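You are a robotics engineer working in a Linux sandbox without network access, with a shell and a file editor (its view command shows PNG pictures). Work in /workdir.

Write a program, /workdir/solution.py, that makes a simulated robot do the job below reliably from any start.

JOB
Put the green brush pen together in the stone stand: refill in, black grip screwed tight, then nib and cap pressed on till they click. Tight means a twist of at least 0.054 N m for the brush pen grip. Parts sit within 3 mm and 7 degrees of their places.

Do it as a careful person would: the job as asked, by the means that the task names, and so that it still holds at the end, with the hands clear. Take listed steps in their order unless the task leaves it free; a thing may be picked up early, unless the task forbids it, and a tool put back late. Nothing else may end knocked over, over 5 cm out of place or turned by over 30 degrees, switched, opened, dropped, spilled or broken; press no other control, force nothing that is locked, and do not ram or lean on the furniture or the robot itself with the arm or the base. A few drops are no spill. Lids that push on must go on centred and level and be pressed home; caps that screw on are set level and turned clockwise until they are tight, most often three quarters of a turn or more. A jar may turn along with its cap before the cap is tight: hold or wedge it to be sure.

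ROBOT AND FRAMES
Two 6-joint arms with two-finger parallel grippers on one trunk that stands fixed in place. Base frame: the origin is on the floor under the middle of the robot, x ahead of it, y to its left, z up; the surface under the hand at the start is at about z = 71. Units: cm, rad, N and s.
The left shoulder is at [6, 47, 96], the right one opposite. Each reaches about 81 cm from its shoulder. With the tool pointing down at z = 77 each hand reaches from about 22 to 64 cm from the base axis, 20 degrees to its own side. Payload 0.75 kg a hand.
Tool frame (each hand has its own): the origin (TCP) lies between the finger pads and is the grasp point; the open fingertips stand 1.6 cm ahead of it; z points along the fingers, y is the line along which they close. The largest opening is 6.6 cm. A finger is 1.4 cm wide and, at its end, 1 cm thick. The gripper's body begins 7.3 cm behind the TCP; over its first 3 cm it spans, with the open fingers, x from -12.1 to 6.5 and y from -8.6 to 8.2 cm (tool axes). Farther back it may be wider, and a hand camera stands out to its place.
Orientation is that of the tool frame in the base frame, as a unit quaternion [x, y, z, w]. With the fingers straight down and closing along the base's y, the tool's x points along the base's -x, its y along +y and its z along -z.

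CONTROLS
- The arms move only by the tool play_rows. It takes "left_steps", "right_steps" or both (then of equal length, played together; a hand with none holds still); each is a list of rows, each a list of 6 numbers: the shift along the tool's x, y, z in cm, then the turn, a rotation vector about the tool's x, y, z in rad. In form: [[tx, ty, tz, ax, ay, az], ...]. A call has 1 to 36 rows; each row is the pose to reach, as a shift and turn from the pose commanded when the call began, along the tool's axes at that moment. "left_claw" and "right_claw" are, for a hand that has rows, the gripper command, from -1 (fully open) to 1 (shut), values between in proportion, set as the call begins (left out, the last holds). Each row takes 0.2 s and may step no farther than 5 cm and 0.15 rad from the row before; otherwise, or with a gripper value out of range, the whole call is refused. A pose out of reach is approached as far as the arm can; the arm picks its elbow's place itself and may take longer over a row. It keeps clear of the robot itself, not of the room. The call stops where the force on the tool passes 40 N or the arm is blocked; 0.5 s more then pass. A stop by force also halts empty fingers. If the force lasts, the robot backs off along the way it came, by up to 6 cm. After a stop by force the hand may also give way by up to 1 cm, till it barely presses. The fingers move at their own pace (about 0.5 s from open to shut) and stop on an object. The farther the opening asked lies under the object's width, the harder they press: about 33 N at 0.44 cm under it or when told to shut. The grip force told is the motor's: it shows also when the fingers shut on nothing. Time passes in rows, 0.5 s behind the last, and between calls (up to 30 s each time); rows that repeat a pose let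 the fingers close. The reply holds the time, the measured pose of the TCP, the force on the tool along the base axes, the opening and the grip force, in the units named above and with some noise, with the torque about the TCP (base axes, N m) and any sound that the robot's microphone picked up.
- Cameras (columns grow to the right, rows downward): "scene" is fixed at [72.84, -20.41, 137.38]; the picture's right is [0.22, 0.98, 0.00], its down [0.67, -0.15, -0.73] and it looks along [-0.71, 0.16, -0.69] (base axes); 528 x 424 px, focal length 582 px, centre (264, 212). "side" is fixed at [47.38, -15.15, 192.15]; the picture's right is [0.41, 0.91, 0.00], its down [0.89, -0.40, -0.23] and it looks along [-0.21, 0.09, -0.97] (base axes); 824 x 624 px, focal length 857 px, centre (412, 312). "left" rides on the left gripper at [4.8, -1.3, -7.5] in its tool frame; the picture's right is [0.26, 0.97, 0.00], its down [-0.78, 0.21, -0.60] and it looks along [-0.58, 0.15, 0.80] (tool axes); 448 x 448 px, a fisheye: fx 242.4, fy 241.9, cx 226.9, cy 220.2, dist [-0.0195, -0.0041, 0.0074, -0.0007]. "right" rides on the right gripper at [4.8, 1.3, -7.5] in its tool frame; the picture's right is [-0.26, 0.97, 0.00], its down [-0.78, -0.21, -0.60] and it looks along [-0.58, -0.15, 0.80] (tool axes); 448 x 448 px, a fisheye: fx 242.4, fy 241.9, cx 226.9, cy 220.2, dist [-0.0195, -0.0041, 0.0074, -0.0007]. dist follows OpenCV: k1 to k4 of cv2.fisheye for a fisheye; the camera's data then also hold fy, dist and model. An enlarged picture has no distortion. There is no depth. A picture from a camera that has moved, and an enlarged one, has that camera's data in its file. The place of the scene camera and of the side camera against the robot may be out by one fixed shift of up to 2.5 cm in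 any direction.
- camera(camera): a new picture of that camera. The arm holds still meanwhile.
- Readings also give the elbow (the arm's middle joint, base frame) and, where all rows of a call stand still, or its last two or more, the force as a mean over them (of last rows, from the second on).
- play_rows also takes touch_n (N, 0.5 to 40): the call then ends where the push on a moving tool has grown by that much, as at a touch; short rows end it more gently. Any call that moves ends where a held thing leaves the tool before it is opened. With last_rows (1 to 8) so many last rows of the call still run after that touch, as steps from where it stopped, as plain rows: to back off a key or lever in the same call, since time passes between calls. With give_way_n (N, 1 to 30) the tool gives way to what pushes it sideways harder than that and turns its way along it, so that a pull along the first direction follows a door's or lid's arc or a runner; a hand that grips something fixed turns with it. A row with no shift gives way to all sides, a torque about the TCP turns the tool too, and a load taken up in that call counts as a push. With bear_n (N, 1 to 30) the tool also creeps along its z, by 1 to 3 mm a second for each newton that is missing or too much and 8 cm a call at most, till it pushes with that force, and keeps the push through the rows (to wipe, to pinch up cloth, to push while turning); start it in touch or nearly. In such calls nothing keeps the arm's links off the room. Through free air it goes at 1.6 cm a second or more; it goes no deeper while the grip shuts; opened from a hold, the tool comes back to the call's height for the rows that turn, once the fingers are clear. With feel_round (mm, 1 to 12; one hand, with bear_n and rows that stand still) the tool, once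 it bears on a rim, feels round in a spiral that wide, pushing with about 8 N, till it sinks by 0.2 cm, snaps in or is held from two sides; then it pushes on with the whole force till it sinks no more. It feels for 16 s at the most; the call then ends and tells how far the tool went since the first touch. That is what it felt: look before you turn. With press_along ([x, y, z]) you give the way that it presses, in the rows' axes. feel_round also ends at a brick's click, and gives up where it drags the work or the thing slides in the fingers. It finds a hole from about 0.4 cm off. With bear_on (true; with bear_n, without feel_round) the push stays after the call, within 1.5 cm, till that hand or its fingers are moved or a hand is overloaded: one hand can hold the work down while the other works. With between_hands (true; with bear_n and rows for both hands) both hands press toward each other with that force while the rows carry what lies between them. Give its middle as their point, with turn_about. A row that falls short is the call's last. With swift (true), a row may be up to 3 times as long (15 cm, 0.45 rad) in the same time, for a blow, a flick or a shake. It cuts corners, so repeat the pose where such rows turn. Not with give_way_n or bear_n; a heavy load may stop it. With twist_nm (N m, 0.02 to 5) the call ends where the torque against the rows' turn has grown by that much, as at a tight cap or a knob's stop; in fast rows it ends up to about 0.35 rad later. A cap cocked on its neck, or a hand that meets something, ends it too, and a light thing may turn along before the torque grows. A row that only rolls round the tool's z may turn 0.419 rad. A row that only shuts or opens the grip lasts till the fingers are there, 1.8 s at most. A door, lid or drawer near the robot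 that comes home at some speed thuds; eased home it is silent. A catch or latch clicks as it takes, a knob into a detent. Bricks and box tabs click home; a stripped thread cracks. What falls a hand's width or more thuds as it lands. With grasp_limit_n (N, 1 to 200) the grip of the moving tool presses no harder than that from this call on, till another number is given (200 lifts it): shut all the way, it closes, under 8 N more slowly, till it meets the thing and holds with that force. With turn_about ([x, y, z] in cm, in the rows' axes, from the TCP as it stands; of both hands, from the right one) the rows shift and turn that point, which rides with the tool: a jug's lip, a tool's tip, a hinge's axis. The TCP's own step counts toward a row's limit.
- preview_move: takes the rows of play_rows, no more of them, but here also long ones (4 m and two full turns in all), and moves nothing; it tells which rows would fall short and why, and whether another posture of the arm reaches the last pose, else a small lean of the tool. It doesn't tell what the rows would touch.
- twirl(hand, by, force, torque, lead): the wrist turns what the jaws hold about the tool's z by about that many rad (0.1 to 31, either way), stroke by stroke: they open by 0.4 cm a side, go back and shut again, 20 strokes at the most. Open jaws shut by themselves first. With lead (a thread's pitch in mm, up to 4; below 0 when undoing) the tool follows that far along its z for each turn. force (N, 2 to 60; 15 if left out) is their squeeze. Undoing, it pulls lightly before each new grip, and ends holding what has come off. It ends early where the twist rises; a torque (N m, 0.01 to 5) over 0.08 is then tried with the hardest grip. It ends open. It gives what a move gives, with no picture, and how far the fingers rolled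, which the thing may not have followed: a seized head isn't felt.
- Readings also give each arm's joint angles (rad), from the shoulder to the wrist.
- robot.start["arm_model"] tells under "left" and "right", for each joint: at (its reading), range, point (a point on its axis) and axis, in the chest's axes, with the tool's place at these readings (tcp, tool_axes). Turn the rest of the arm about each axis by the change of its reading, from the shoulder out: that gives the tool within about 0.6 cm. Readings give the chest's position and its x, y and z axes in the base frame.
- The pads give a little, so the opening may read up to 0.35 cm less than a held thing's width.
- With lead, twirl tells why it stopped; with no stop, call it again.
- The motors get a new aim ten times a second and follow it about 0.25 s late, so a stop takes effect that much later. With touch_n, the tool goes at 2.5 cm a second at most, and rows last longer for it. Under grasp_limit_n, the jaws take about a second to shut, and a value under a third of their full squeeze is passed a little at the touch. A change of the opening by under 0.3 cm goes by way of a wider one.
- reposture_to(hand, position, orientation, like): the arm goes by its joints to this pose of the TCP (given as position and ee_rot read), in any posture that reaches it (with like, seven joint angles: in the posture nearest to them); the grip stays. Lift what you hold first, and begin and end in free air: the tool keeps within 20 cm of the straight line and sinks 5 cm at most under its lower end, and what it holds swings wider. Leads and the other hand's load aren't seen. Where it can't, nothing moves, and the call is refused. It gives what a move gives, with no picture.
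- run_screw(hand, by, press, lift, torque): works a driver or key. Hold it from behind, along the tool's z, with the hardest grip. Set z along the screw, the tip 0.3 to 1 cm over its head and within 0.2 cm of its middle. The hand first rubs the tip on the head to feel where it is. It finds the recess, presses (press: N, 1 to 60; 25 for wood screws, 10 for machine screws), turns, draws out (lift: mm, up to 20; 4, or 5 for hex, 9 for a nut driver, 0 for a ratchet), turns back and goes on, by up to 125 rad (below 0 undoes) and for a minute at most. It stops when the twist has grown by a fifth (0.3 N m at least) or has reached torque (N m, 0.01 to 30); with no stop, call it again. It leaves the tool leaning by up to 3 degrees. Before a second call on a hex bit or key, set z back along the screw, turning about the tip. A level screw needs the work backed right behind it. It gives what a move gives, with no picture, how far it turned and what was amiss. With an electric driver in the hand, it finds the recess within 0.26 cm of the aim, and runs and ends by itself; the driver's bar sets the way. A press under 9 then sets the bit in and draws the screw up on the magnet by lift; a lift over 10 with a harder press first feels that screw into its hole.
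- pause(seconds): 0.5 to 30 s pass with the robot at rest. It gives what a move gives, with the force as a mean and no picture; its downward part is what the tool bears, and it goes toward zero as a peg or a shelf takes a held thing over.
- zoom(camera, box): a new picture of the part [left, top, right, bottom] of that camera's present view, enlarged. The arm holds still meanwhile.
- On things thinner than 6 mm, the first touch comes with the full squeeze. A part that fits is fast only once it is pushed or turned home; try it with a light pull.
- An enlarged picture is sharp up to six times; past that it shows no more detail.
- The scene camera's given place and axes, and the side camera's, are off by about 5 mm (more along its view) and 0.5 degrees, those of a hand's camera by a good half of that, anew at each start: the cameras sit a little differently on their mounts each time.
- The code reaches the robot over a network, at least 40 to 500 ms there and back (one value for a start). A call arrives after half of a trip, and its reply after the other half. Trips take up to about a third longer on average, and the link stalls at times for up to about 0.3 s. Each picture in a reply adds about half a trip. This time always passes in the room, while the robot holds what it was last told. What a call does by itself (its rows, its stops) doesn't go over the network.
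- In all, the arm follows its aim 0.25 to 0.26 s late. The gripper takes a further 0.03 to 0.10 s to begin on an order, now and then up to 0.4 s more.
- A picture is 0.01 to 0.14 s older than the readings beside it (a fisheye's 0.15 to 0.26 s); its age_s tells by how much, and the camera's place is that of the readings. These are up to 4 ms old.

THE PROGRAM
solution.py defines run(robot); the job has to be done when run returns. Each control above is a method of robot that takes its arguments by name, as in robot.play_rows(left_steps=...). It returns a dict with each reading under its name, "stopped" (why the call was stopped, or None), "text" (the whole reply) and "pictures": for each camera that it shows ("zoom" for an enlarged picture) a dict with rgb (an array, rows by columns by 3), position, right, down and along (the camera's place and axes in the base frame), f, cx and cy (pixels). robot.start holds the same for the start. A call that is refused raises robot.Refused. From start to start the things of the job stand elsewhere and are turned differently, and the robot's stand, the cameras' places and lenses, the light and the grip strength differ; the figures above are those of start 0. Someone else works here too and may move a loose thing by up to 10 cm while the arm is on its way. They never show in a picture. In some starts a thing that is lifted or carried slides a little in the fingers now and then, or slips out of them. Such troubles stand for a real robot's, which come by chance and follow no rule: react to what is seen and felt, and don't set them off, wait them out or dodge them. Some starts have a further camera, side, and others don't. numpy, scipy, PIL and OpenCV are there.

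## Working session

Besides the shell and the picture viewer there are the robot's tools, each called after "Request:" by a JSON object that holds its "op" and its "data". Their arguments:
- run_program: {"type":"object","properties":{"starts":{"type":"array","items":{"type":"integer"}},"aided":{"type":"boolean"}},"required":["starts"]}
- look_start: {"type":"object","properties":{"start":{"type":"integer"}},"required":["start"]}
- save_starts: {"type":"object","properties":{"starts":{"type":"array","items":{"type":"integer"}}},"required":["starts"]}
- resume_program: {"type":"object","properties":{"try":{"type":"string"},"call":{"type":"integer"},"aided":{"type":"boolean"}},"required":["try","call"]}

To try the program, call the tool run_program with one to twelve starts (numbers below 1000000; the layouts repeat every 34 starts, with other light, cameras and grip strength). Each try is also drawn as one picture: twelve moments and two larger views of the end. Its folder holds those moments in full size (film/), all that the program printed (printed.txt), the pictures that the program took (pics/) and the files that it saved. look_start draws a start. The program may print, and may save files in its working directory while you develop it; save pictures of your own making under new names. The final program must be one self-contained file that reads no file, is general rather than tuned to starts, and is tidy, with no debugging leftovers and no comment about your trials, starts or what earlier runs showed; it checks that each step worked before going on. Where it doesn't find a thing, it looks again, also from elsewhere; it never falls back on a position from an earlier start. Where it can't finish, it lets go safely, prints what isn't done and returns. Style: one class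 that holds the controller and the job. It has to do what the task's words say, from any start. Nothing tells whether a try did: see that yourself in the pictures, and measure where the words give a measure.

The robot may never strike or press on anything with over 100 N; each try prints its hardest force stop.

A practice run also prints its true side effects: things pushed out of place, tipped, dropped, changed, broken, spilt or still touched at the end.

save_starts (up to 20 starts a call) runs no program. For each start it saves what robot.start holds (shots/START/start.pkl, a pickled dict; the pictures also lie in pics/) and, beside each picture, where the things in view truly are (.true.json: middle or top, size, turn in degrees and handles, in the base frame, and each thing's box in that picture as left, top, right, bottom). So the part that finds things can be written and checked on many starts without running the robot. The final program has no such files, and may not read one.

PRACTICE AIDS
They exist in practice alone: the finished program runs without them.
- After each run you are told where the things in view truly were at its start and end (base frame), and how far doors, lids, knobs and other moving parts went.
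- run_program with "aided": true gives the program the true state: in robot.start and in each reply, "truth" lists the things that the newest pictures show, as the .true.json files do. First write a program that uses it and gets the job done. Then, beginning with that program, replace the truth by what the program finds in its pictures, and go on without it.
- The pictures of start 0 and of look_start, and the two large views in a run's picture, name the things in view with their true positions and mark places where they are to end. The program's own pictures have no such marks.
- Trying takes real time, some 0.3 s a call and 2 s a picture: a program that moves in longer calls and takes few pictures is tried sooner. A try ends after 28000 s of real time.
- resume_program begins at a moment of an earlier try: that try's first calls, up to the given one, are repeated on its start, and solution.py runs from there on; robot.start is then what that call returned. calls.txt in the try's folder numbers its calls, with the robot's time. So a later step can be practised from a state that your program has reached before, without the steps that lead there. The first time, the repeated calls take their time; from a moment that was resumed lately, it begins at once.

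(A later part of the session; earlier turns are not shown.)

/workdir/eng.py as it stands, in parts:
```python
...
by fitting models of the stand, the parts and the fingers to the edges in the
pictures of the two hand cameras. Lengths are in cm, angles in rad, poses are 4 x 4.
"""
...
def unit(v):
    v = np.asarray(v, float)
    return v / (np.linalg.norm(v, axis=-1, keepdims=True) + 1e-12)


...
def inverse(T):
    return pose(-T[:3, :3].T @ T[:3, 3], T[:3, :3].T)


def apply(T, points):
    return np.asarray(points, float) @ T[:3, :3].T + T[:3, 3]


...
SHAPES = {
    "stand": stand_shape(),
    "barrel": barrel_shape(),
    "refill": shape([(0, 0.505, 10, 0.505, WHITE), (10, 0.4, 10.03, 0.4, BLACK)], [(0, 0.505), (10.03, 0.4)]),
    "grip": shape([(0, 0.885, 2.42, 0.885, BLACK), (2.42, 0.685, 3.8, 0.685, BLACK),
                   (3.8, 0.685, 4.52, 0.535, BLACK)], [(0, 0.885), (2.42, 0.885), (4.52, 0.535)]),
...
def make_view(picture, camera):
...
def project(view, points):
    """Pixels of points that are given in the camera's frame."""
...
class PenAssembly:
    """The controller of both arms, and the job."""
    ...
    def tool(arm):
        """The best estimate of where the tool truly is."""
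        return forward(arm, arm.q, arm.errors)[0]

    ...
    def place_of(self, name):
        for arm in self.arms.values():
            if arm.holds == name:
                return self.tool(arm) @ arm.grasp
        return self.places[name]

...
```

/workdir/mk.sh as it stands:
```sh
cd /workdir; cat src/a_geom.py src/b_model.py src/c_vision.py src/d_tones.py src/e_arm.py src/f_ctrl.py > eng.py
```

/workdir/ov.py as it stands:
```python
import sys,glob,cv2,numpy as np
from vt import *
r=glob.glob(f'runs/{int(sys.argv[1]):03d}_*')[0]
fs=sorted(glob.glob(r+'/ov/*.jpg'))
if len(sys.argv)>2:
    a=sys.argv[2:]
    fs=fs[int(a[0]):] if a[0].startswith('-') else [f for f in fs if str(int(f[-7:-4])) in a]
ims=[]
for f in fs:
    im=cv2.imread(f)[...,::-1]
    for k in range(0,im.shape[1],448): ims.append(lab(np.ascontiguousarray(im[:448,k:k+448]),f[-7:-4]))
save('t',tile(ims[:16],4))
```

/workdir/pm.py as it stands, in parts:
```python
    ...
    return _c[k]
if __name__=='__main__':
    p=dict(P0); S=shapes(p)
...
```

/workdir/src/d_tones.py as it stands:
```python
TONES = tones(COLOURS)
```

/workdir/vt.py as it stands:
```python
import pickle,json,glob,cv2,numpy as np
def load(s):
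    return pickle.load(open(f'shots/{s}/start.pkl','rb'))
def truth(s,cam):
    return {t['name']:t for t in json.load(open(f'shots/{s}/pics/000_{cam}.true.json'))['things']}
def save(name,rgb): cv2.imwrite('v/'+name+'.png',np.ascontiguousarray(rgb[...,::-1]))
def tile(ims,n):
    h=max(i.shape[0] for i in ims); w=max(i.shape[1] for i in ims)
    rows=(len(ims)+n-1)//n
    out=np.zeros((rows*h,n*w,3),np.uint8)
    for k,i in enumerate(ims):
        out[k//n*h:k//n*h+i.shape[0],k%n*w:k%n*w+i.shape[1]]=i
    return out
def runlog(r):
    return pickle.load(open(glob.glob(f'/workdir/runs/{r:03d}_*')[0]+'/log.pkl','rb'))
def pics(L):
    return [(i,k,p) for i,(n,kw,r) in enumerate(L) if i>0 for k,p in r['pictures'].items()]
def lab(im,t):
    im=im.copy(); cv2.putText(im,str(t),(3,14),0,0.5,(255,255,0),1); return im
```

Request:
{"op": "resume_program", "data": {"try": "013_start6", "call": 162, "aided": true}}

```text
start 6: the program ran to its end; ended at 454 s after 115 calls; force stops 5, the hardest at 40 N; side effects: none; picture: runs/014_start6/film.png
truly, at the start (base frame, cm): ink refill middle [39.0, -2.4, 78.2], turned -90.0 degrees; brush pen grip middle [39.0, -17.0, 77.1], turned -90.0 degrees; brush nib middle [39.0, -7.0, 76.3], turned -90.0 degrees; green brush pen cap middle [39.0, -21.6, 77.4], turned -90.0 degrees; brush pen barrel middle [39.0, -12.0, 77.4], turned -90.0 degrees; stone pen stand middle [37.0, -12.0, 73.3], turned -90.0 degrees; sponge middle [62.0, 4.0, 72.6]
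truly, at the end (base frame, cm): ink refill middle [39.1, 9.6, 76.0], turned -87.0 degrees; brush pen grip middle [39.0, -12.0, 83.2], turned 128.0 degrees; brush nib middle [39.0, -12.0, 86.2], turned -88.0 degrees; green brush pen cap middle [39.0, -12.0, 86.2], turned -90.0 degrees; brush pen barrel middle [39.0, -12.0, 77.4], turned -90.0 degrees; stone pen stand middle [37.0, -12.0, 73.3], turned -90.0 degrees; sponge middle [62.0, 4.0, 72.6]; grey rollerball pen middle [68.4, -23.5, 71.5], turned -92.0 degrees; left table drawer middle [44.2, -32.0, 61.2], slid to 0.0 (shut 0.0, open 28.0); broad pen nib middle [62.6, -33.4, 71.4], turned to 0.0 degrees (shut 0.0, open 2.0); olive gel pen middle [68.3, -27.1, 71.4], turned -94.0 degrees; long double marker cap middle [65.2, -31.7, 71.6], turned 81.0 degrees; thick black marker middle [68.2, -29.7, 71.8], turned -97.0 degrees; grey twin-tip pen middle [68.7, -34.4, 71.4], turned -100.0 degrees; peach gel pen middle [69.6, -33.5, 71.5], turned -99.0 degrees; black brush pen middle [72.3, -31.6, 71.5], turned -98.0 degrees
truly, parts that move: left table drawer slides from 0 (shut) to 280 (open) mm: 0 at the start, 0 to 0 on the way, 0 at the end; broad pen nib turns from 0 (shut) to 2 (open) degrees: 0 at the start, 0 to 0 on the way, 0 at the end; pen button slides from 0 (shut) to 5 (open) mm: -0 at the start, -0 to -0 on the way, -0 at the end
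); the commanded pose is now the measured one ['stops so far: 4, the hardest at 40 N', 'stopped in row 3 (right hand): the force on the tool passed its limit at 40 N (the readings are from after the stop); the commanded pose is now the measured one']
268 !! reposture_to None ['stops so far: 4, the hardest at 40 N']
268 r mv 2 by [ 0.    0.   -0.15] miss [-0.    0.03  0.2 ] dq [ 0 -3 -2  0  4  0] F [ 0.5 -0.6  3.1] w 1.75
F 20 z 10.668870513194452
269 !! play_rows stopped in row 4 (right hand): the force on the tool passed its limit at 40 N (the readings are from after the stop); the commanded pose is now the measured one ['stops so far: 5, the hardest at 40 N', 'stopped in row 4 (right hand): the force on the tool passed its limit at 40 N (the readings are from after the stop); the commanded pose is now the measured one']
270 !! reposture_to None ['stops so far: 5, the hardest at 40 N']
270 r mv 2 by [ 0.    0.   -0.15] miss [-0.06 -0.05 -0.03] dq [ 1 -4  8 -1 -7  3] F [2.7 1.3 2.5] w 1.75
F 25 z 10.489232727025755
272 see ok r.stand=63/63 r.barrel=6/90 r.grip=50/51 r.nib=9/27 r.cap=139/171 l.grip=55/55 l.nib=0/46 l.cap=103/116 0.6s
      right corr [ 0.01 -0.04 -0.02] [-0.01  0.04 -0.03]
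      cap [0.19 0.17 7.85] tilt [0.47 1.2 ] tips at [0.06 0.04 2.  ] axis in tool [-8.83  0.15]
      barrel [-0.05  0.02 -2.73] tilt [-0.86  1.75]
      grip [0.17 0.13 5.4 ] tilt [0.32 0.41]
== state 272 pressed
273 !! play_rows None ['stops so far: 5, the hardest at 40 N']
273 r mv 1 by [0. 0. 0.] miss [-0.01  0.01  0.01] dq [0 0 0 0 0 0] F [1.5 2.1 2.5] w 1.75
274 !! play_rows None ['stops so far: 5, the hardest at 40 N']
275 !! play_rows None ['stops so far: 5, the hardest at 40 N']
275 r mv 5 by [-0.03  0.    5.  ] miss [-0.    0.12 -0.  ] dq [ 1  2 -2  3 -1 -3] F [4.3 5.  2.9] w 3.59
277 see ok r.stand=54/54 r.barrel=11/96 r.grip=26/35 r.nib=5/35 r.cap=114/191 l.grip=57/58 l.nib=0/64 l.cap=190/242 0.6s
      cap [0.03 0.03 7.86] tilt [-0.43  0.06]
      barrel [-0.06  0.02 -2.73] tilt [-0.97  1.82]
      grip [0.04 0.03 5.41] tilt [0.09 0.21]
[{'name': 'brush pen grip', 'centre': [39.0, -12.0, 83.2], 'size': [1.7, 1.7, 4.5], 'yaw': 128.0, 'tilt': 0, 'foot_top_z': [81.0, 85.5]}, {'name': 'brush nib', 'centre': [39.0, -12.0, 86.2], 'size': [1.0, 1.0, 4.5], 'yaw': -88.0, 'tilt': 0, 'foot_top_z': [84.0, 88.5]}, {'name': 'green brush pen cap', 'centre': [39.0, -12.0, 86.2], 'size': [1.8, 1.8, 5.6], 'yaw': -90.0, 'tilt': 0, 'foot_top_z': [83.4, 89.0]}]
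== state 277 done
```

```bash
cd /workdir; grep -v "None \['stops so far" runs/014_start6/printed.txt | cut -c1-230 | sed 's/(the readings.*//' ; python ov.py 14 -16
```

```text
postures None [ 1.06  0.79  1.05  0.04  0.62 -0.01] clear 2.4507936343666596
163 r mv 7 by [-2.3   5.42 -0.17] miss [ 0.01 -0.07  0.19] dq [ -3  -7   1   9   1 -10] F [ 0.7 -0.6 -4.3] w 6.6
164 see ok r.stand=176/177 r.barrel=30/31 r.nib=34/34 r.cap=31/33 r.grip=38/43 0.2s
165 l mv 14 by [ -0.11 -16.42  -6.56] miss [-0.06  0.12  0.02] dq [ -1  -4   5   7   2 -10] F [-3.9  7.7 -1.3] w 2.18
166 see ok l.stand=207/215 l.barrel=26/26 l.nib=48/49 l.cap=3/3 0.2s
      nib [-0.    4.99 -1.49] tilt [-0.03 -0.23]
167 l mv 6 by [ 0.05 -0.11 -3.51] miss [-0.11 -0.06  0.02] dq [ 2  0  0  1  0 -2] F [-2.3  2.4 -0.5] w 2.18
168 see ok l.stand=204/219 l.nib=56/57 l.grip=9/19 0.2s
      left corr [0.05 0.03 0.01] [-0.03  0.08 -0.07]
      nib [ 0.    4.98 -1.49] tilt [ 0.05 -0.27]
169 l mv 2 by [ 0.07  0.03 -0.53] miss [ 0.01  0.   -0.01] dq [ 0  1 -1 -3  1  9] F [ 6.2 -9.9 -1.5] w 2.18
width 0.83 32.6
171 see ok l.stand=196/214 l.nib=27/36 0.2s
      nib [ 0.01  4.96 -1.45] tilt [ 0.  -0.4] tips at [-0.03  0.02  2.04] axis in tool [-35.65   0.05]
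172 l mv 2 by [-0.   -0.    0.25] miss [-0.04  0.09 -0.25] dq [ 0  3  3  3 -3 -6] F [ 4.3 -6.9 -2.1] w 0.83
173 l mv 2 by [ 0.04 -0.08  0.25] miss [ 0.03  0.04 -0.2 ] dq [-1  4  0  1 -3 -6] F [ 4.6 -5.8 -1.8] w 0.83
174 l mv 2 by [-0.02 -0.04  0.25] miss [-0.02  0.05 -0.23] dq [ 1  4  1 -8 -4  9] F [  7.4 -10.5  -1.5] w 0.83
175 l mv 2 by [ 0.01 -0.04  0.25] miss [-0.05  0.1  -0.18] dq [ -2   2   0  20   4 -21] F [ 5.1 -9.5 -3. ] w 0.83
176 l mv 7 by [-0.09  0.04 12.73] miss [0.15 0.05 0.14] dq [-2 -2 -1 -3 -1  4] F [  7.6 -10.3   1.2] w 0.83
177 see ok l.stand=129/130 l.barrel=38/49 l.cap=29/29 l.grip=47/54 l.nib=43/54 0.2s
      left corr [-0.07 -0.04  0.04] [-0.05  0.19 -0.1 ]
      nib [-0.    5.03 11.57] tilt [1.12 0.66] tips at [-0.02  0.02  2.05] axis in tool [-35.32   0.97]
178 l mv 4 by [-0.   -5.13 -0.11] miss [-0.02  0.15 -0.08] dq [ 0 -4  9 -6 -2  6] F [-6.  12.5 -3.7] w 0.83
180 see ok l.stand=40/42 l.cap=56/71 l.grip=82/111 l.nib=53/105 r.grip=74/114 r.nib=55/131 0.4s
      left corr [ 0.   -0.01 -0.06] [ 0.03 -0.08  0.04]
      right corr [ 0.02 -0.01  0.04] [ 0.05  0.07 -0.  ]
      nib [ 0.14 -0.06 11.37] tilt [-1.3   3.29] tips at [-0.05  0.07  1.98] axis in tool [-32.19   1.56]
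      barrel [-0.03 -0.03 -2.73] tilt [-0.2   0.07]
      grip [0.02 0.01 5.44] tilt [0.26 0.11]
181 l mv 2 by [-0.01 -0.12 -0.97] miss [-0.06  0.03  0.01] dq [ 0 -2  4  3 -1 -4] F [-4.4  8.6 -2.5] w 0.83
182 l mv 1 by [ 0.05 -0.03  0.04] miss [ 0.02 -0.07  0.08] dq [ 0  1 -3  0  0  2] F [-5.   8.  -2.7] w 0.83
183 l mv 1 by [-0.02  0.07 -0.05] miss [-0.03  0.05  0.11] dq [ 0 -2 -2  1  7  1] F [-5.1 10.  -2.8] w 0.83
184 l mv 1 by [ 0.03 -0.05  0.04] miss [ 0.04 -0.06 -0.01] dq [ 0  2 -2 -2 -3  0] F [  8.4 -14.4   2.8] w 0.83
186 see ok l.stand=40/42 l.cap=53/70 l.grip=112/114 l.nib=73/131 r.grip=101/116 r.nib=80/129 0.5s
      nib [ 0.17 -0.08 10.63] tilt [-2.74  1.91] tips at [-0.03  0.01  1.93] axis in tool [-29.84   0.07]
      barrel [-0.03 -0.03 -2.73] tilt [-0.2   0.07]
      grip [-0.01  0.03  5.45] tilt [ 0.17 -0.02]
187 l mv 2 by [-0.01 -0.01 -0.23] miss [0.14 0.13 0.16] dq [-3 -2 -3  1  7 -3] F [-8.2 15.7 -3.9] w 0.83
188 l mv 1 by [-0.11 -0.12  0.03] miss [-0.01  0.05 -0.  ] dq [ 0 -3  5 -2 -2  0] F [ 4.2 -8.   1.1] w 0.83
189 l mv 1 by [ 0.   -0.04  0.02] miss [-0.    0.04 -0.01] dq [ 0  0  0 -1  2  0] F [ 0.6 -3.7 -0.4] w 0.83
190 l mv 1 by [ 0.   -0.04  0.02] miss [ 0.01  0.04 -0.  ] dq [ 0  0 -1 -1  3  0] F [ 1.3 -3.5 -0.5] w 0.83
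192 see ok l.stand=48/50 l.cap=56/72 l.grip=129/131 l.nib=65/123 r.grip=115/130 r.nib=79/117 0.5s
      nib [ 0.03  0.1  10.59] tilt [ 0.01 -0.43] tips at [-0.04 -0.02  1.91] axis in tool [-30.06  -0.71]
      barrel [-0.03 -0.03 -2.73] tilt [-0.2   0.07]
      grip [-0.02  0.03  5.47] tilt [ 0.16 -0.08]
== state 192 aligned
193 l mv 2 by [-0.02 -0.06 -0.25] miss [ 0.01  0.04 -0.23] dq [ 0  1  5  0 -5 -1] F [-4.6  8.  -3.2] w 0.83
194 l mv 2 by [-0.01 -0.04 -0.25] miss [-0.05  0.04 -0.03] dq [ 1  0  0 -2  3  3] F [-8.  15.1 -4. ] w 0.83
195 l mv 4 by [ 0.06 -0.06 -0.5 ] miss [-0.03  0.04 -0.28] dq [ 0  4 -1  0  2  0] F [ 6.2 -9.9 -0.8] w 0.83
196 l mv 2 by [ 0.04 -0.06 -0.25] miss [-0.01  0.03 -0.09] dq [ 0  1  2  0 -1  0] F [  9.  -15.1   0.6] w 0.83
197 l mv 4 by [ 0.02 -0.04 -0.5 ] miss [-0.   -0.08  0.4 ] dq [ 0 -8  4  4 -5 -3] F [  6.7 -12.    0.6] w 0.83
198 !! play_rows None ['heard: snap']
198 l mv 2 by [ 0.    0.08 -0.25] miss [0.02 0.05 0.14] dq [-1 -1 -4  0  7  1] F [-7.6 12.6 -2.5] w 0.83
199 l mv 2 by [-0.01 -0.05 -0.25] miss [ 0.11 -0.08  0.24] dq [-1 -4  3 -1 -9 -1] F [ 11.3 -21.8   4.1] w 0.83
200 l mv 3 by [-0.1   0.09 -0.25] miss [ 0.11 -0.07  0.25] dq [ 0 -3  1 -3 -7  0] F [ 3.7 -4.2  1.8] w 0.83
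201 l mv 2 by [-0.11  0.07 -0.25] miss [ 0.1  -0.05  0.25] dq [-1 -4  3  1 -7  1] F [ 3.5 -6.5  1.4] w 0.83
202 l mv 2 by [-0.09  0.06 -0.25] miss [ 0.13 -0.04  0.24] dq [-1 -4  2  0 -6 -3] F [ 4.1 -6.   3.1] w 0.83
False
204 see ok l.stand=46/48 l.cap=73/91 l.grip=102/102 l.nib=59/78 r.grip=103/105 r.nib=27/71 0.5s
      nib [ 0.18 -0.15  8.41] tilt [0.76 0.38] tips at [-0.07  0.06  1.97] axis in tool [-29.71  -0.23]
      barrel [-0.03 -0.03 -2.73] tilt [-0.2   0.07]
      grip [0.03 0.01 5.5 ] tilt [ 0.71 -0.06]
205 l mv 2 by [ 0.   -0.   -0.15] miss [-0.    0.    0.14] dq [ 1 -4  4 -2 -3  3] F [ 10.5 -16.1   9.8] w 0.83
F 3 z 11.203103661807678
206 l mv 2 by [ 0.   -0.   -0.15] miss [-0.04  0.04  0.13] dq [ 0 -4  2  2  2 -3] F [  7.4 -12.9  11.9] w 0.83
F 6 z 11.18252738388141
207 l mv 2 by [ 0.   -0.   -0.15] miss [-0.15  0.26 -0.12] dq [ 1 -8 17 -3 -1  1] F [  9.5 -16.8  17.1] w 0.83
F 9 z 10.911420919037386
208 !! play_rows stopped in row 3 (left hand): the force on the tool passed its limit at 40 N 
209 !! reposture_to None ['heard: pop', 'stops so far: 1, the hardest at 40 N']
209 l mv 2 by [ 0.   -0.   -0.15] miss [0.04 0.   0.15] dq [  0  -7  11  -1 -13   3] F [  8.2 -14.7   3.6] w 0.83
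F 12 z 10.914369014319451
210 !! play_rows None ['heard: snap', 'stops so far: 1, the hardest at 40 N']
210 l mv 2 by [ 0.   -0.   -0.15] miss [-0.21  0.24 -0.04] dq [ 1 -5  7  2 11 -3] F [ 2.5 -3.8 28. ] w 0.84
F 16 z 10.720938349006904
211 !! play_rows stopped in row 3 (left hand): the force on the tool passed its limit at 40 N 
212 !! reposture_to None ['heard: snap', 'stops so far: 2, the hardest at 40 N']
212 l mv 2 by [ 0.   -0.   -0.15] miss [-0.03  0.01  0.2 ] dq [ 1 -2 -3 -1  7  1] F [-2.2  2.4 -0.3] w 0.84
F 20 z 10.770262145464375
213 !! play_rows stopped in row 4 (left hand): the force on the tool passed its limit at 40 N 
214 !! reposture_to None ['heard: snap', 'stops so far: 3, the hardest at 40 N']
214 l mv 2 by [ 0.   -0.   -0.15] miss [-0.08  0.15  0.15] dq [  0 -14  23   0 -15   0] F [ 3.5 -8.1  1.1] w 0.83
F 25 z 10.773088115357684
216 see BAD l.stand=46/50 l.cap=74/80 l.grip=31/72 l.nib=8/162 r.grip=0/110 r.nib=46/114 0.4s
      nib [-0.31  0.58  7.97] tilt [ 1.06 -0.34] tips at [-0.07  0.06  1.97] axis in tool [-29.71  -0.23]
      barrel [-0.03 -0.03 -2.73] tilt [-0.2   0.07]
      grip [0.03 0.01 5.5 ] tilt [ 0.71 -0.06]
== state 216 pressed
217 l mv 1 by [0. 0. 0.] miss [ 0.   -0.03  0.03] dq [ 0  1 -2  0  1 -1] F [ 3.9 -7.   2.2] w 0.83
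219 l mv 5 by [-0.03  0.03  5.  ] miss [ 0.    0.08 -0.23] dq [-2  2  2  4  0 -2] F [  7.8 -13.6   2.6] w 2.75
221 see BAD l.stand=55/57 l.cap=44/64 l.grip=102/111 l.nib=19/134 r.grip=91/104 r.nib=4/133 0.5s
      nib [-0.32  0.69  7.94] tilt [ 0.98 -0.71]
      barrel [-0.03 -0.03 -2.73] tilt [-0.2   0.07]
      grip [0.03 0.01 5.5 ] tilt [ 0.71 -0.06]
[{'name': 'brush pen grip', 'centre': [39.0, -12.0, 83.2], 'size': [1.7, 1.7, 4.5], 'yaw': 128.0, 'tilt': 0, 'foot_top_z': [81.0, 85.5]}, {'name': 'brush nib', 'centre': [39.0, -12.0, 86.2], 'size': [1.0, 1.0, 4.5], 'yaw': -88.0, 
== state 221 done
postures [0.65 0.45 1.97 0.02 0.56 0.02] [0.81 0.4  1.59 0.02 0.98 0.03] clear 2.2603880223989927
222 l mv 7 by [-9.96  9.59 -0.22] miss [0.02 0.05 0.71] dq [ -2 -15   0  13   4 -13] F [-3.5  5.9  0.6] w 6.54
223 see ok l.stand=159/162 l.barrel=24/32 l.cap=21/21 l.grip=26/28 l.nib=5/44 0.2s
      left corr [-0.02  0.08 -0.01] [0.02 0.01 0.05]
224 r mv 13 by [10.21 -3.05 -9.63] miss [-0.14  0.   -0.13] dq [ 4  4 -3 -8  8  4] F [-3.6 -1.9 -2.7] w 3.0
225 see ok r.stand=180/181 r.barrel=4/5 r.cap=34/57 0.2s
      cap [-0.   -9.6  -1.01] tilt [-0.24  0.12]
226 r mv 6 by [ 0.14 -0.05 -3.42] miss [-0.03 -0.12 -0.25] dq [ 0  8 -4 -9  6 12] F [ 3.3  2.  -3. ] w 3.0
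227 see ok r.stand=115/127 r.cap=58/71 0.2s
      cap [-0.   -9.58 -1.  ] tilt [-0.08  0.47]
228 r mv 2 by [ 0.07  0.15 -0.25] miss [0.01 0.01 0.08] dq [ 0 -2  0 -1  1 -1] F [ 3.4  4.7 -0.1] w 3.0
width 1.79 33.3
230 see ok r.stand=127/133 r.cap=55/61 0.2s
      cap [ 0.   -9.62 -0.98] tilt [-0.27  0.28] tips at [0.   0.04 2.25] axis in tool [-9.85  0.35]
231 r mv 2 by [-0.   -0.    0.25] miss [-0.05 -0.07 -0.19] dq [ 0  5  0 -1  1  0] F [-2.2 -1.5 -3. ] w 1.79
232 r mv 2 by [0.05 0.07 0.25] miss [ 0.   -0.03 -0.05] dq [ 1  2 -2 -5  3  9] F [ 4.1  2.8 -2.3] w 1.79
233 r mv 4 by [-0.    0.03  0.5 ] miss [ 0.03 -0.    0.18] dq [-1 -5  1  2  2 -2] F [-0.6  0.8 -0.6] w 1.79
234 r mv 2 by [-0.04 -0.01  0.25] miss [ 0.07  0.05 -0.06] dq [ 1  3 -1 -3 -4  2] F [ 5.   4.4 -1.8] w 1.79
235 r mv 4 by [-0.08 -0.04  0.5 ] miss [-0.02 -0.05  0.08] dq [ 0 -3  1 -4  2  5] F [ 2.7  1.1 -1.4] w 1.79
236 r mv 7 by [-0.07  0.06 13.77] miss [-0.05 -0.07 -0.12] dq [ 0  1  3 -1 -1  4] F [-1.6 -1.6 -1.8] w 1.79
237 see ok r.stand=169/169 r.barrel=38/38 r.grip=39/40 r.nib=6/34 r.cap=81/84 0.2s
      cap [-0.03 -9.67 14.39] tilt [-0.88 -0.55] tips at [0.   0.02 2.23] axis in tool [-8.85  0.05]
238 r mv 7 by [0.26 9.66 0.13] miss [ 0.01  0.02 -0.18] dq [ 0  8 -7 -1  8  1] F [6.4 6.7 1.7] w 1.79
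240 see ok r.stand=61/61 r.barrel=16/64 r.grip=63/89 r.nib=1/105 r.cap=123/154 l.nib=0/59 l.cap=126/140 0.4s
      cap [ 0.14  0.02 14.34] tilt [0.95 0.41] tips at [0.03 0.01 2.19] axis in tool [-8.76  0.11]
      barrel [-0.04 -0.02 -2.73] tilt [-0.36  0.24]
      grip [ 0.03 -0.03  5.48] tilt [0.64 0.07]
241 r mv 3 by [ 0.01  0.01 -0.84] miss [-0.05  0.    0.02] dq [-1 -2  2  4  0 -1] F [-4.4 -4.5 -3.3] w 1.79
242 r mv 1 by [ 0.05 -0.01  0.  ] miss [-0.    0.04  0.02] dq [ 0  1 -1  1  1  0] F [-2.4 -2.  -0.8] w 1.79
243 r mv 1 by [ 0.01 -0.04 -0.  ] miss [-0.09 -0.01  0.  ] dq [ 0 -1  1  4  2 -1] F [-1.7  0.4 -0.1] w 1.79
244 r mv 1 by [0.09 0.01 0.01] miss [ 0.03 -0.08  0.01] dq [ 1 -1  0 -6  1  1] F [5.1 4.8 1.6] w 1.79
246 see ok r.stand=57/57 r.barrel=20/85 r.grip=75/105 r.nib=2/113 r.cap=81/122 l.grip=87/96 l.nib=2/189 l.cap=88/93 0.6s
      cap [ 0.16 -0.09 13.58] tilt [1.92 1.14] tips at [0.02 0.01 2.17] axis in tool [-9.23 -0.26]
      barrel [-0.05 -0.02 -2.73] tilt [-0.7   0.37]
      grip [0.04 0.01 5.46] tilt [ 0.24 -0.04]
247 r mv 4 by [-0.19  0.01 -3.2 ] miss [-0.02 -0.03 -0.08] dq [ 0  4 -5  0  8 -3] F [4.8 4.9 0.8] w 1.79
248 r mv 1 by [0.04 0.04 0.01] miss [-0.03 -0.02  0.02] dq [ 1 -1  0 -2  2  4] F [-0.4  0.2 -1.2] w 1.79
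250 see ok r.stand=56/57 r.barrel=19/81 r.grip=82/90 r.nib=2/67 r.cap=115/154 l.grip=98/101 l.nib=0/133 l.cap=80/111 0.6s
      cap [ 0.03 -0.04 10.33] tilt [0.18 0.56] tips at [0.04 0.02 2.16] axis in tool [-9.21  0.09]
      barrel [-0.05 -0.01 -2.73] tilt [-0.69  0.54]
      grip [0.02 0.   5.47] tilt [-0.03 -0.09]
== state 250 aligned
251 r mv 2 by [ 0.    0.05 -0.25] miss [ 0.07  0.05 -0.01] dq [ 0  1 -1  0 -3  1] F [4.9 3.4 0. ] w 1.79
252 r mv 4 by [-0.05 -0.04 -0.5 ] miss [-0.02  0.02  0.05] dq [ 1 -1  0  0  0  0] F [-2.4 -1.6 -1.5] w 1.79
253 r mv 7 by [ 0.05  0.02 -1.  ] miss [0.07 0.02 0.11] dq [-1 -1 -2 -1  0 -1] F [ 0.3  1.4 -2.1] w 1.79
254 r mv 2 by [-0.06 -0.01 -0.25] miss [-0.07 -0.03 -0.08] dq [ 0  0  2  0  0 -3] F [0.  0.3 0.8] w 1.79
255 r mv 4 by [ 0.08  0.05 -0.5 ] miss [ 0.04 -0.01  0.12] dq [ 0 -2 -1 -1  2  0] F [1.  0.1 1.1] w 1.79
256 r mv 2 by [-0.03  0.01 -0.25] miss [-0.03  0.06  0.25] dq [ 0 -4 -2  5  4 -4] F [-5.  -3.7  0.7] w 1.79
257 r mv 2 by [ 0.04 -0.05 -0.25] miss [0.04 0.08 0.22] dq [ 1 -4 -2 -2  0  1] F [-5.1 -7.5  1.3] w 1.75
258 r mv 2 by [-0.04 -0.06 -0.25] miss [0.05 0.05 0.23] dq [ 0 -4 -2  0  2  1] F [-3.5 -2.   4. ] w 1.75
259 r mv 2 by [-0.04 -0.05 -0.25] miss [-0.01  0.04  0.24] dq [ 0 -5  0  1  1  0] F [-1.8 -1.9  4.4] w 1.75
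False
261 see ok r.stand=62/64 r.barrel=2/86 r.grip=44/45 r.nib=0/7 r.cap=146/192 l.grip=63/63 l.nib=5/36 l.cap=99/116 0.6s
      cap [0.03 0.05 7.95] tilt [1.28 1.71] tips at [0.04 0.01 2.18] axis in tool [-9.09  0.07]
      barrel [-0.04 -0.01 -2.73] tilt [-0.55  0.67]
      grip [0.03 0.06 5.5 ] tilt [0.18 0.09]
262 !! play_rows None ['heard: snap', 'stops so far: 3, the hardest at 40 N']
262 r mv 2 by [ 0.    0.   -0.15] miss [0.13 0.1  0.07] dq [-1  0 -2  2 -5 -2] F [3.1 3.8 7.6] w 1.75
F 3 z 10.669136798012662
263 r mv 2 by [ 0.    0.   -0.15] miss [0.02 0.04 0.13] dq [ 1 -3  0 -1 -1 -1] F [ 3.6  3.8 12.7] w 1.75
F 6 z 10.648999022958979
264 r mv 2 by [ 0.    0.   -0.15] miss [-0.    0.04  0.14] dq [ 1 -3  0 -1  0  2] F [-3.1 -1.9 16.3] w 1.75
F 9 z 10.638938880909766
265 r mv 2 by [ 0.    0.   -0.15] miss [ 0.01 -0.    0.14] dq [ 0 -3  0  0  2  0] F [ 0.   0.9 20.8] w 1.75
F 12 z 10.628930832109322
266 r mv 2 by [ 0.    0.   -0.15] miss [ 0.02 -0.01  0.14] dq [ 0 -4  2 -1 -1 -1] F [ 8.5  8.7 32.7] w 1.75
F 16 z 10.618937576226788
267 !! play_rows stopped in row 3 (right hand): the force on the tool passed its limit at 40 N 
268 r mv 2 by [ 0.    0.   -0.15] miss [-0.    0.03  0.2 ] dq [ 0 -3 -2  0  4  0] F [ 0.5 -0.6  3.1] w 1.75
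F 20 z 10.668870513194452
269 !! play_rows stopped in row 4 (right hand): the force on the tool passed its limit at 40 N 
270 r mv 2 by [ 0.    0.   -0.15] miss [-0.06 -0.05 -0.03] dq [ 1 -4  8 -1 -7  3] F [2.7 1.3 2.5] w 1.75
F 25 z 10.489232727025755
272 see ok r.stand=63/63 r.barrel=6/90 r.grip=50/51 r.nib=9/27 r.cap=139/171 l.grip=55/55 l.nib=0/46 l.cap=103/116 0.6s
      right corr [ 0.01 -0.04 -0.02] [-0.01  0.04 -0.03]
      cap [0.19 0.17 7.85] tilt [0.47 1.2 ] tips at [0.06 0.04 2.  ] axis in tool [-8.83  0.15]
      barrel [-0.05  0.02 -2.73] tilt [-0.86  1.75]
      grip [0.17 0.13 5.4 ] tilt [0.32 0.41]
== state 272 pressed
273 r mv 1 by [0. 0. 0.] miss [-0.01  0.01  0.01] dq [0 0 0 0 0 0] F [1.5 2.1 2.5] w 1.75
275 r mv 5 by [-0.03  0.    5.  ] miss [-0.    0.12 -0.  ] dq [ 1  2 -2  3 -1 -3] F [4.3 5.  2.9] w 3.59
277 see ok r.stand=54/54 r.barrel=11/96 r.grip=26/35 r.nib=5/35 r.cap=114/191 l.grip=57/58 l.nib=0/64 l.cap=190/242 0.6s
      cap [0.03 0.03 7.86] tilt [-0.43  0.06]
      barrel [-0.06  0.02 -2.73] tilt [-0.97  1.82]
      grip [0.04 0.03 5.41] tilt [0.09 0.21]
[{'name': 'brush pen grip', 'centre': [39.0, -12.0, 83.2], 'size': [1.7, 1.7, 4.5], 'yaw': 128.0, 'tilt': 0, 'foot_top_z': [81.0, 85.5]}, {'name': 'brush nib', 'centre': [39.0, -12.0, 86.2], 'size': [1.0, 1.0, 4.5], 'yaw': -88.0, 
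== state 277 done
```

View /workdir/v/t.png

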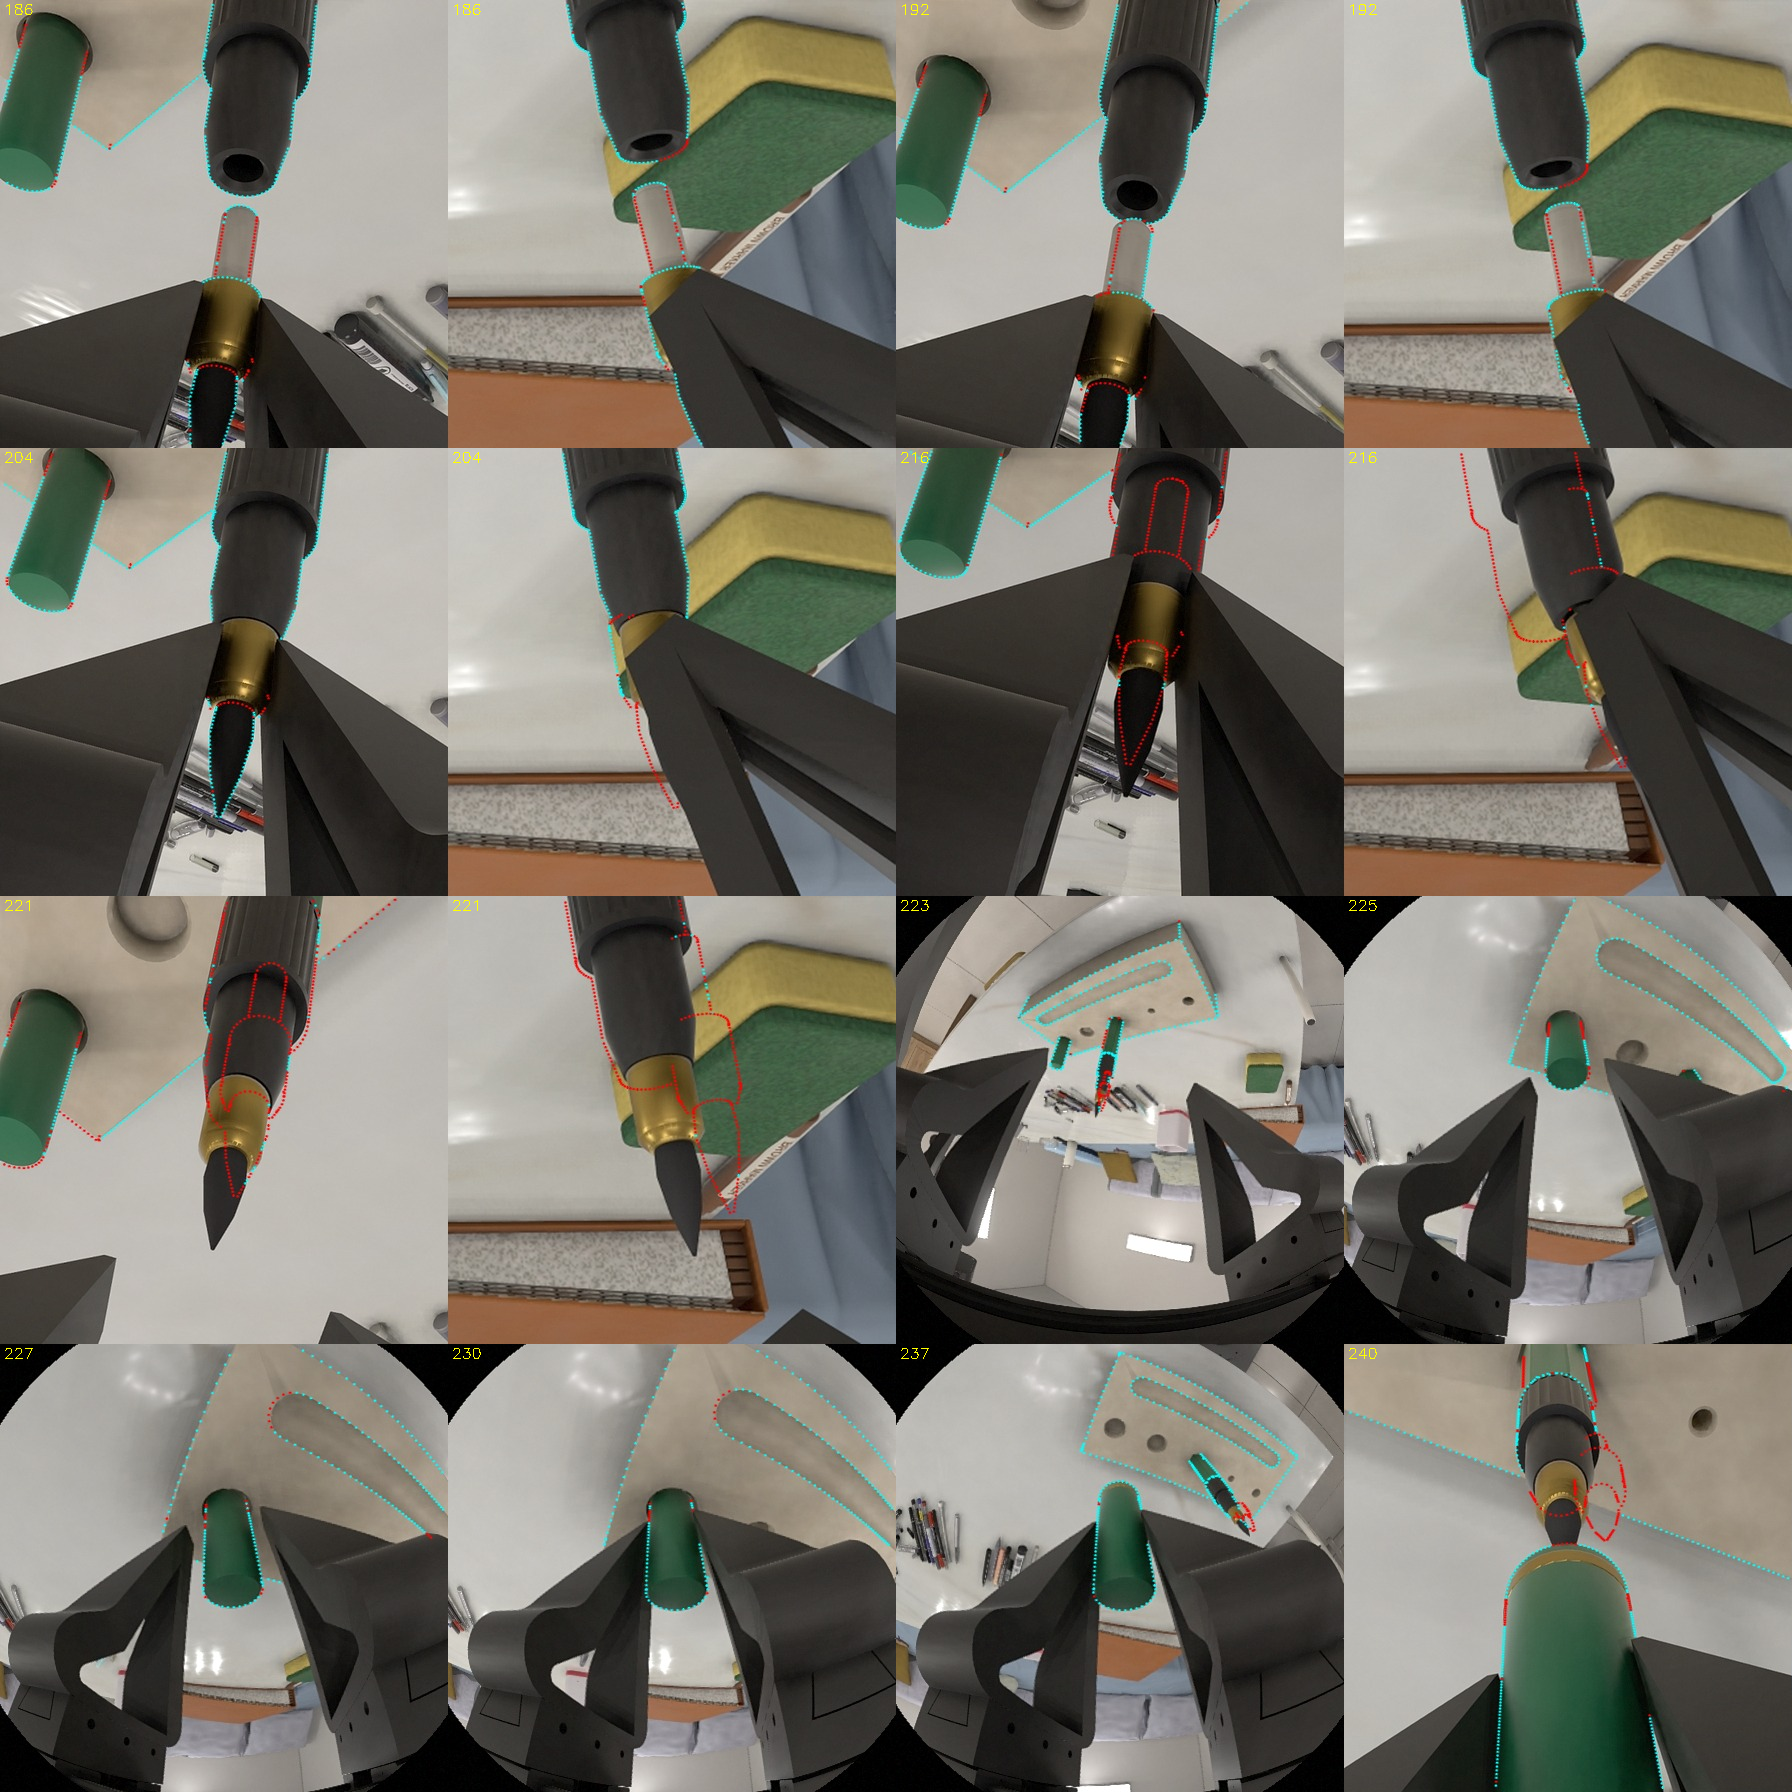

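```bash
cd /workdir
cat > sh1.py <<'E'
import pickle,numpy as np
from eng import *
import eng,__main__
from vt import *
np.set_printoptions(precision=3,suppress=True,linewidth=190)
def state(run,n):
    d=pickle.load(open(glob.glob(f'runs/{run:03d}_*')[0]+f'/st/{n}.pkl','rb'))
    s=PenAssembly.__new__(PenAssembly); s.__dict__.update(d); return s
def views_at(run,first,calls):
    L=runlog(run); out=[]
    for c in calls:
        n,kw,r=L[c-first]; out.append(make_view(list(r['pictures'].values())[0],kw['camera']))
    return out
if __name__=='__main__':
  ims=[]
  for run,first,n in ((14,162,192),(14,162,221),(14,162,250),(14,162,277)):
    s=state(run,n); vs=views_at(run,first,[n-1,n])
    for v in vs:
        a=s.arms[v.camera]; eye=s.tool(a)@a.mount
        # unroll about the pen axis: x across, y = height on barrel
        name={192:'nib',221:'grip',250:'cap',277:'cap'}[n]
        P=s.place_of(name); ax=P[:3,2]; nrm=unit(np.cross(ax,P[:3,3]-eye[:3,3]))
        k=110; zs=(np.arange(int(7*k))/k)[::-1]+{192:-2,221:1,250:-3,277:-1}[n]; xs=(np.arange(int(2.4*k))+.5)/k-1.2
        pts=P[:3,3]+zs[:,None,None]*ax+xs[None,:,None]*nrm
        px=project(v,apply(inverse(eye),pts)).astype(np.float32)
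        im=cv2.remap(v.rgb,px,None,cv2.INTER_CUBIC); im=np.clip((im/255.)**.7*300,0,255).astype(np.uint8)
        for z in np.arange(np.ceil(zs[-1]*2)/2,zs[0],.5):
            y=int((zs[0]-z)*k); cv2.line(im,(0,y),(12,y),(255,0,0),1); cv2.putText(im,'%.1f'%z,(12,y+4),0,.4,(255,0,0),1)
        for z0,r0,z1,r1,_ in SHAPES[name].cones:
            for sg in (-1,1):
                for z,r in np.linspace((z0,r0),(z1,r1),int((z1-z0)*12)+2): cv2.circle(im,(int((sg*r+1.2)*k),int((zs[0]-z)*k)),0,(0,255,255),2)
        ims.append(im)
  save('t',tile(ims,8))
E
sh mk.sh; python sh1.py
```

```text
(no output)
```

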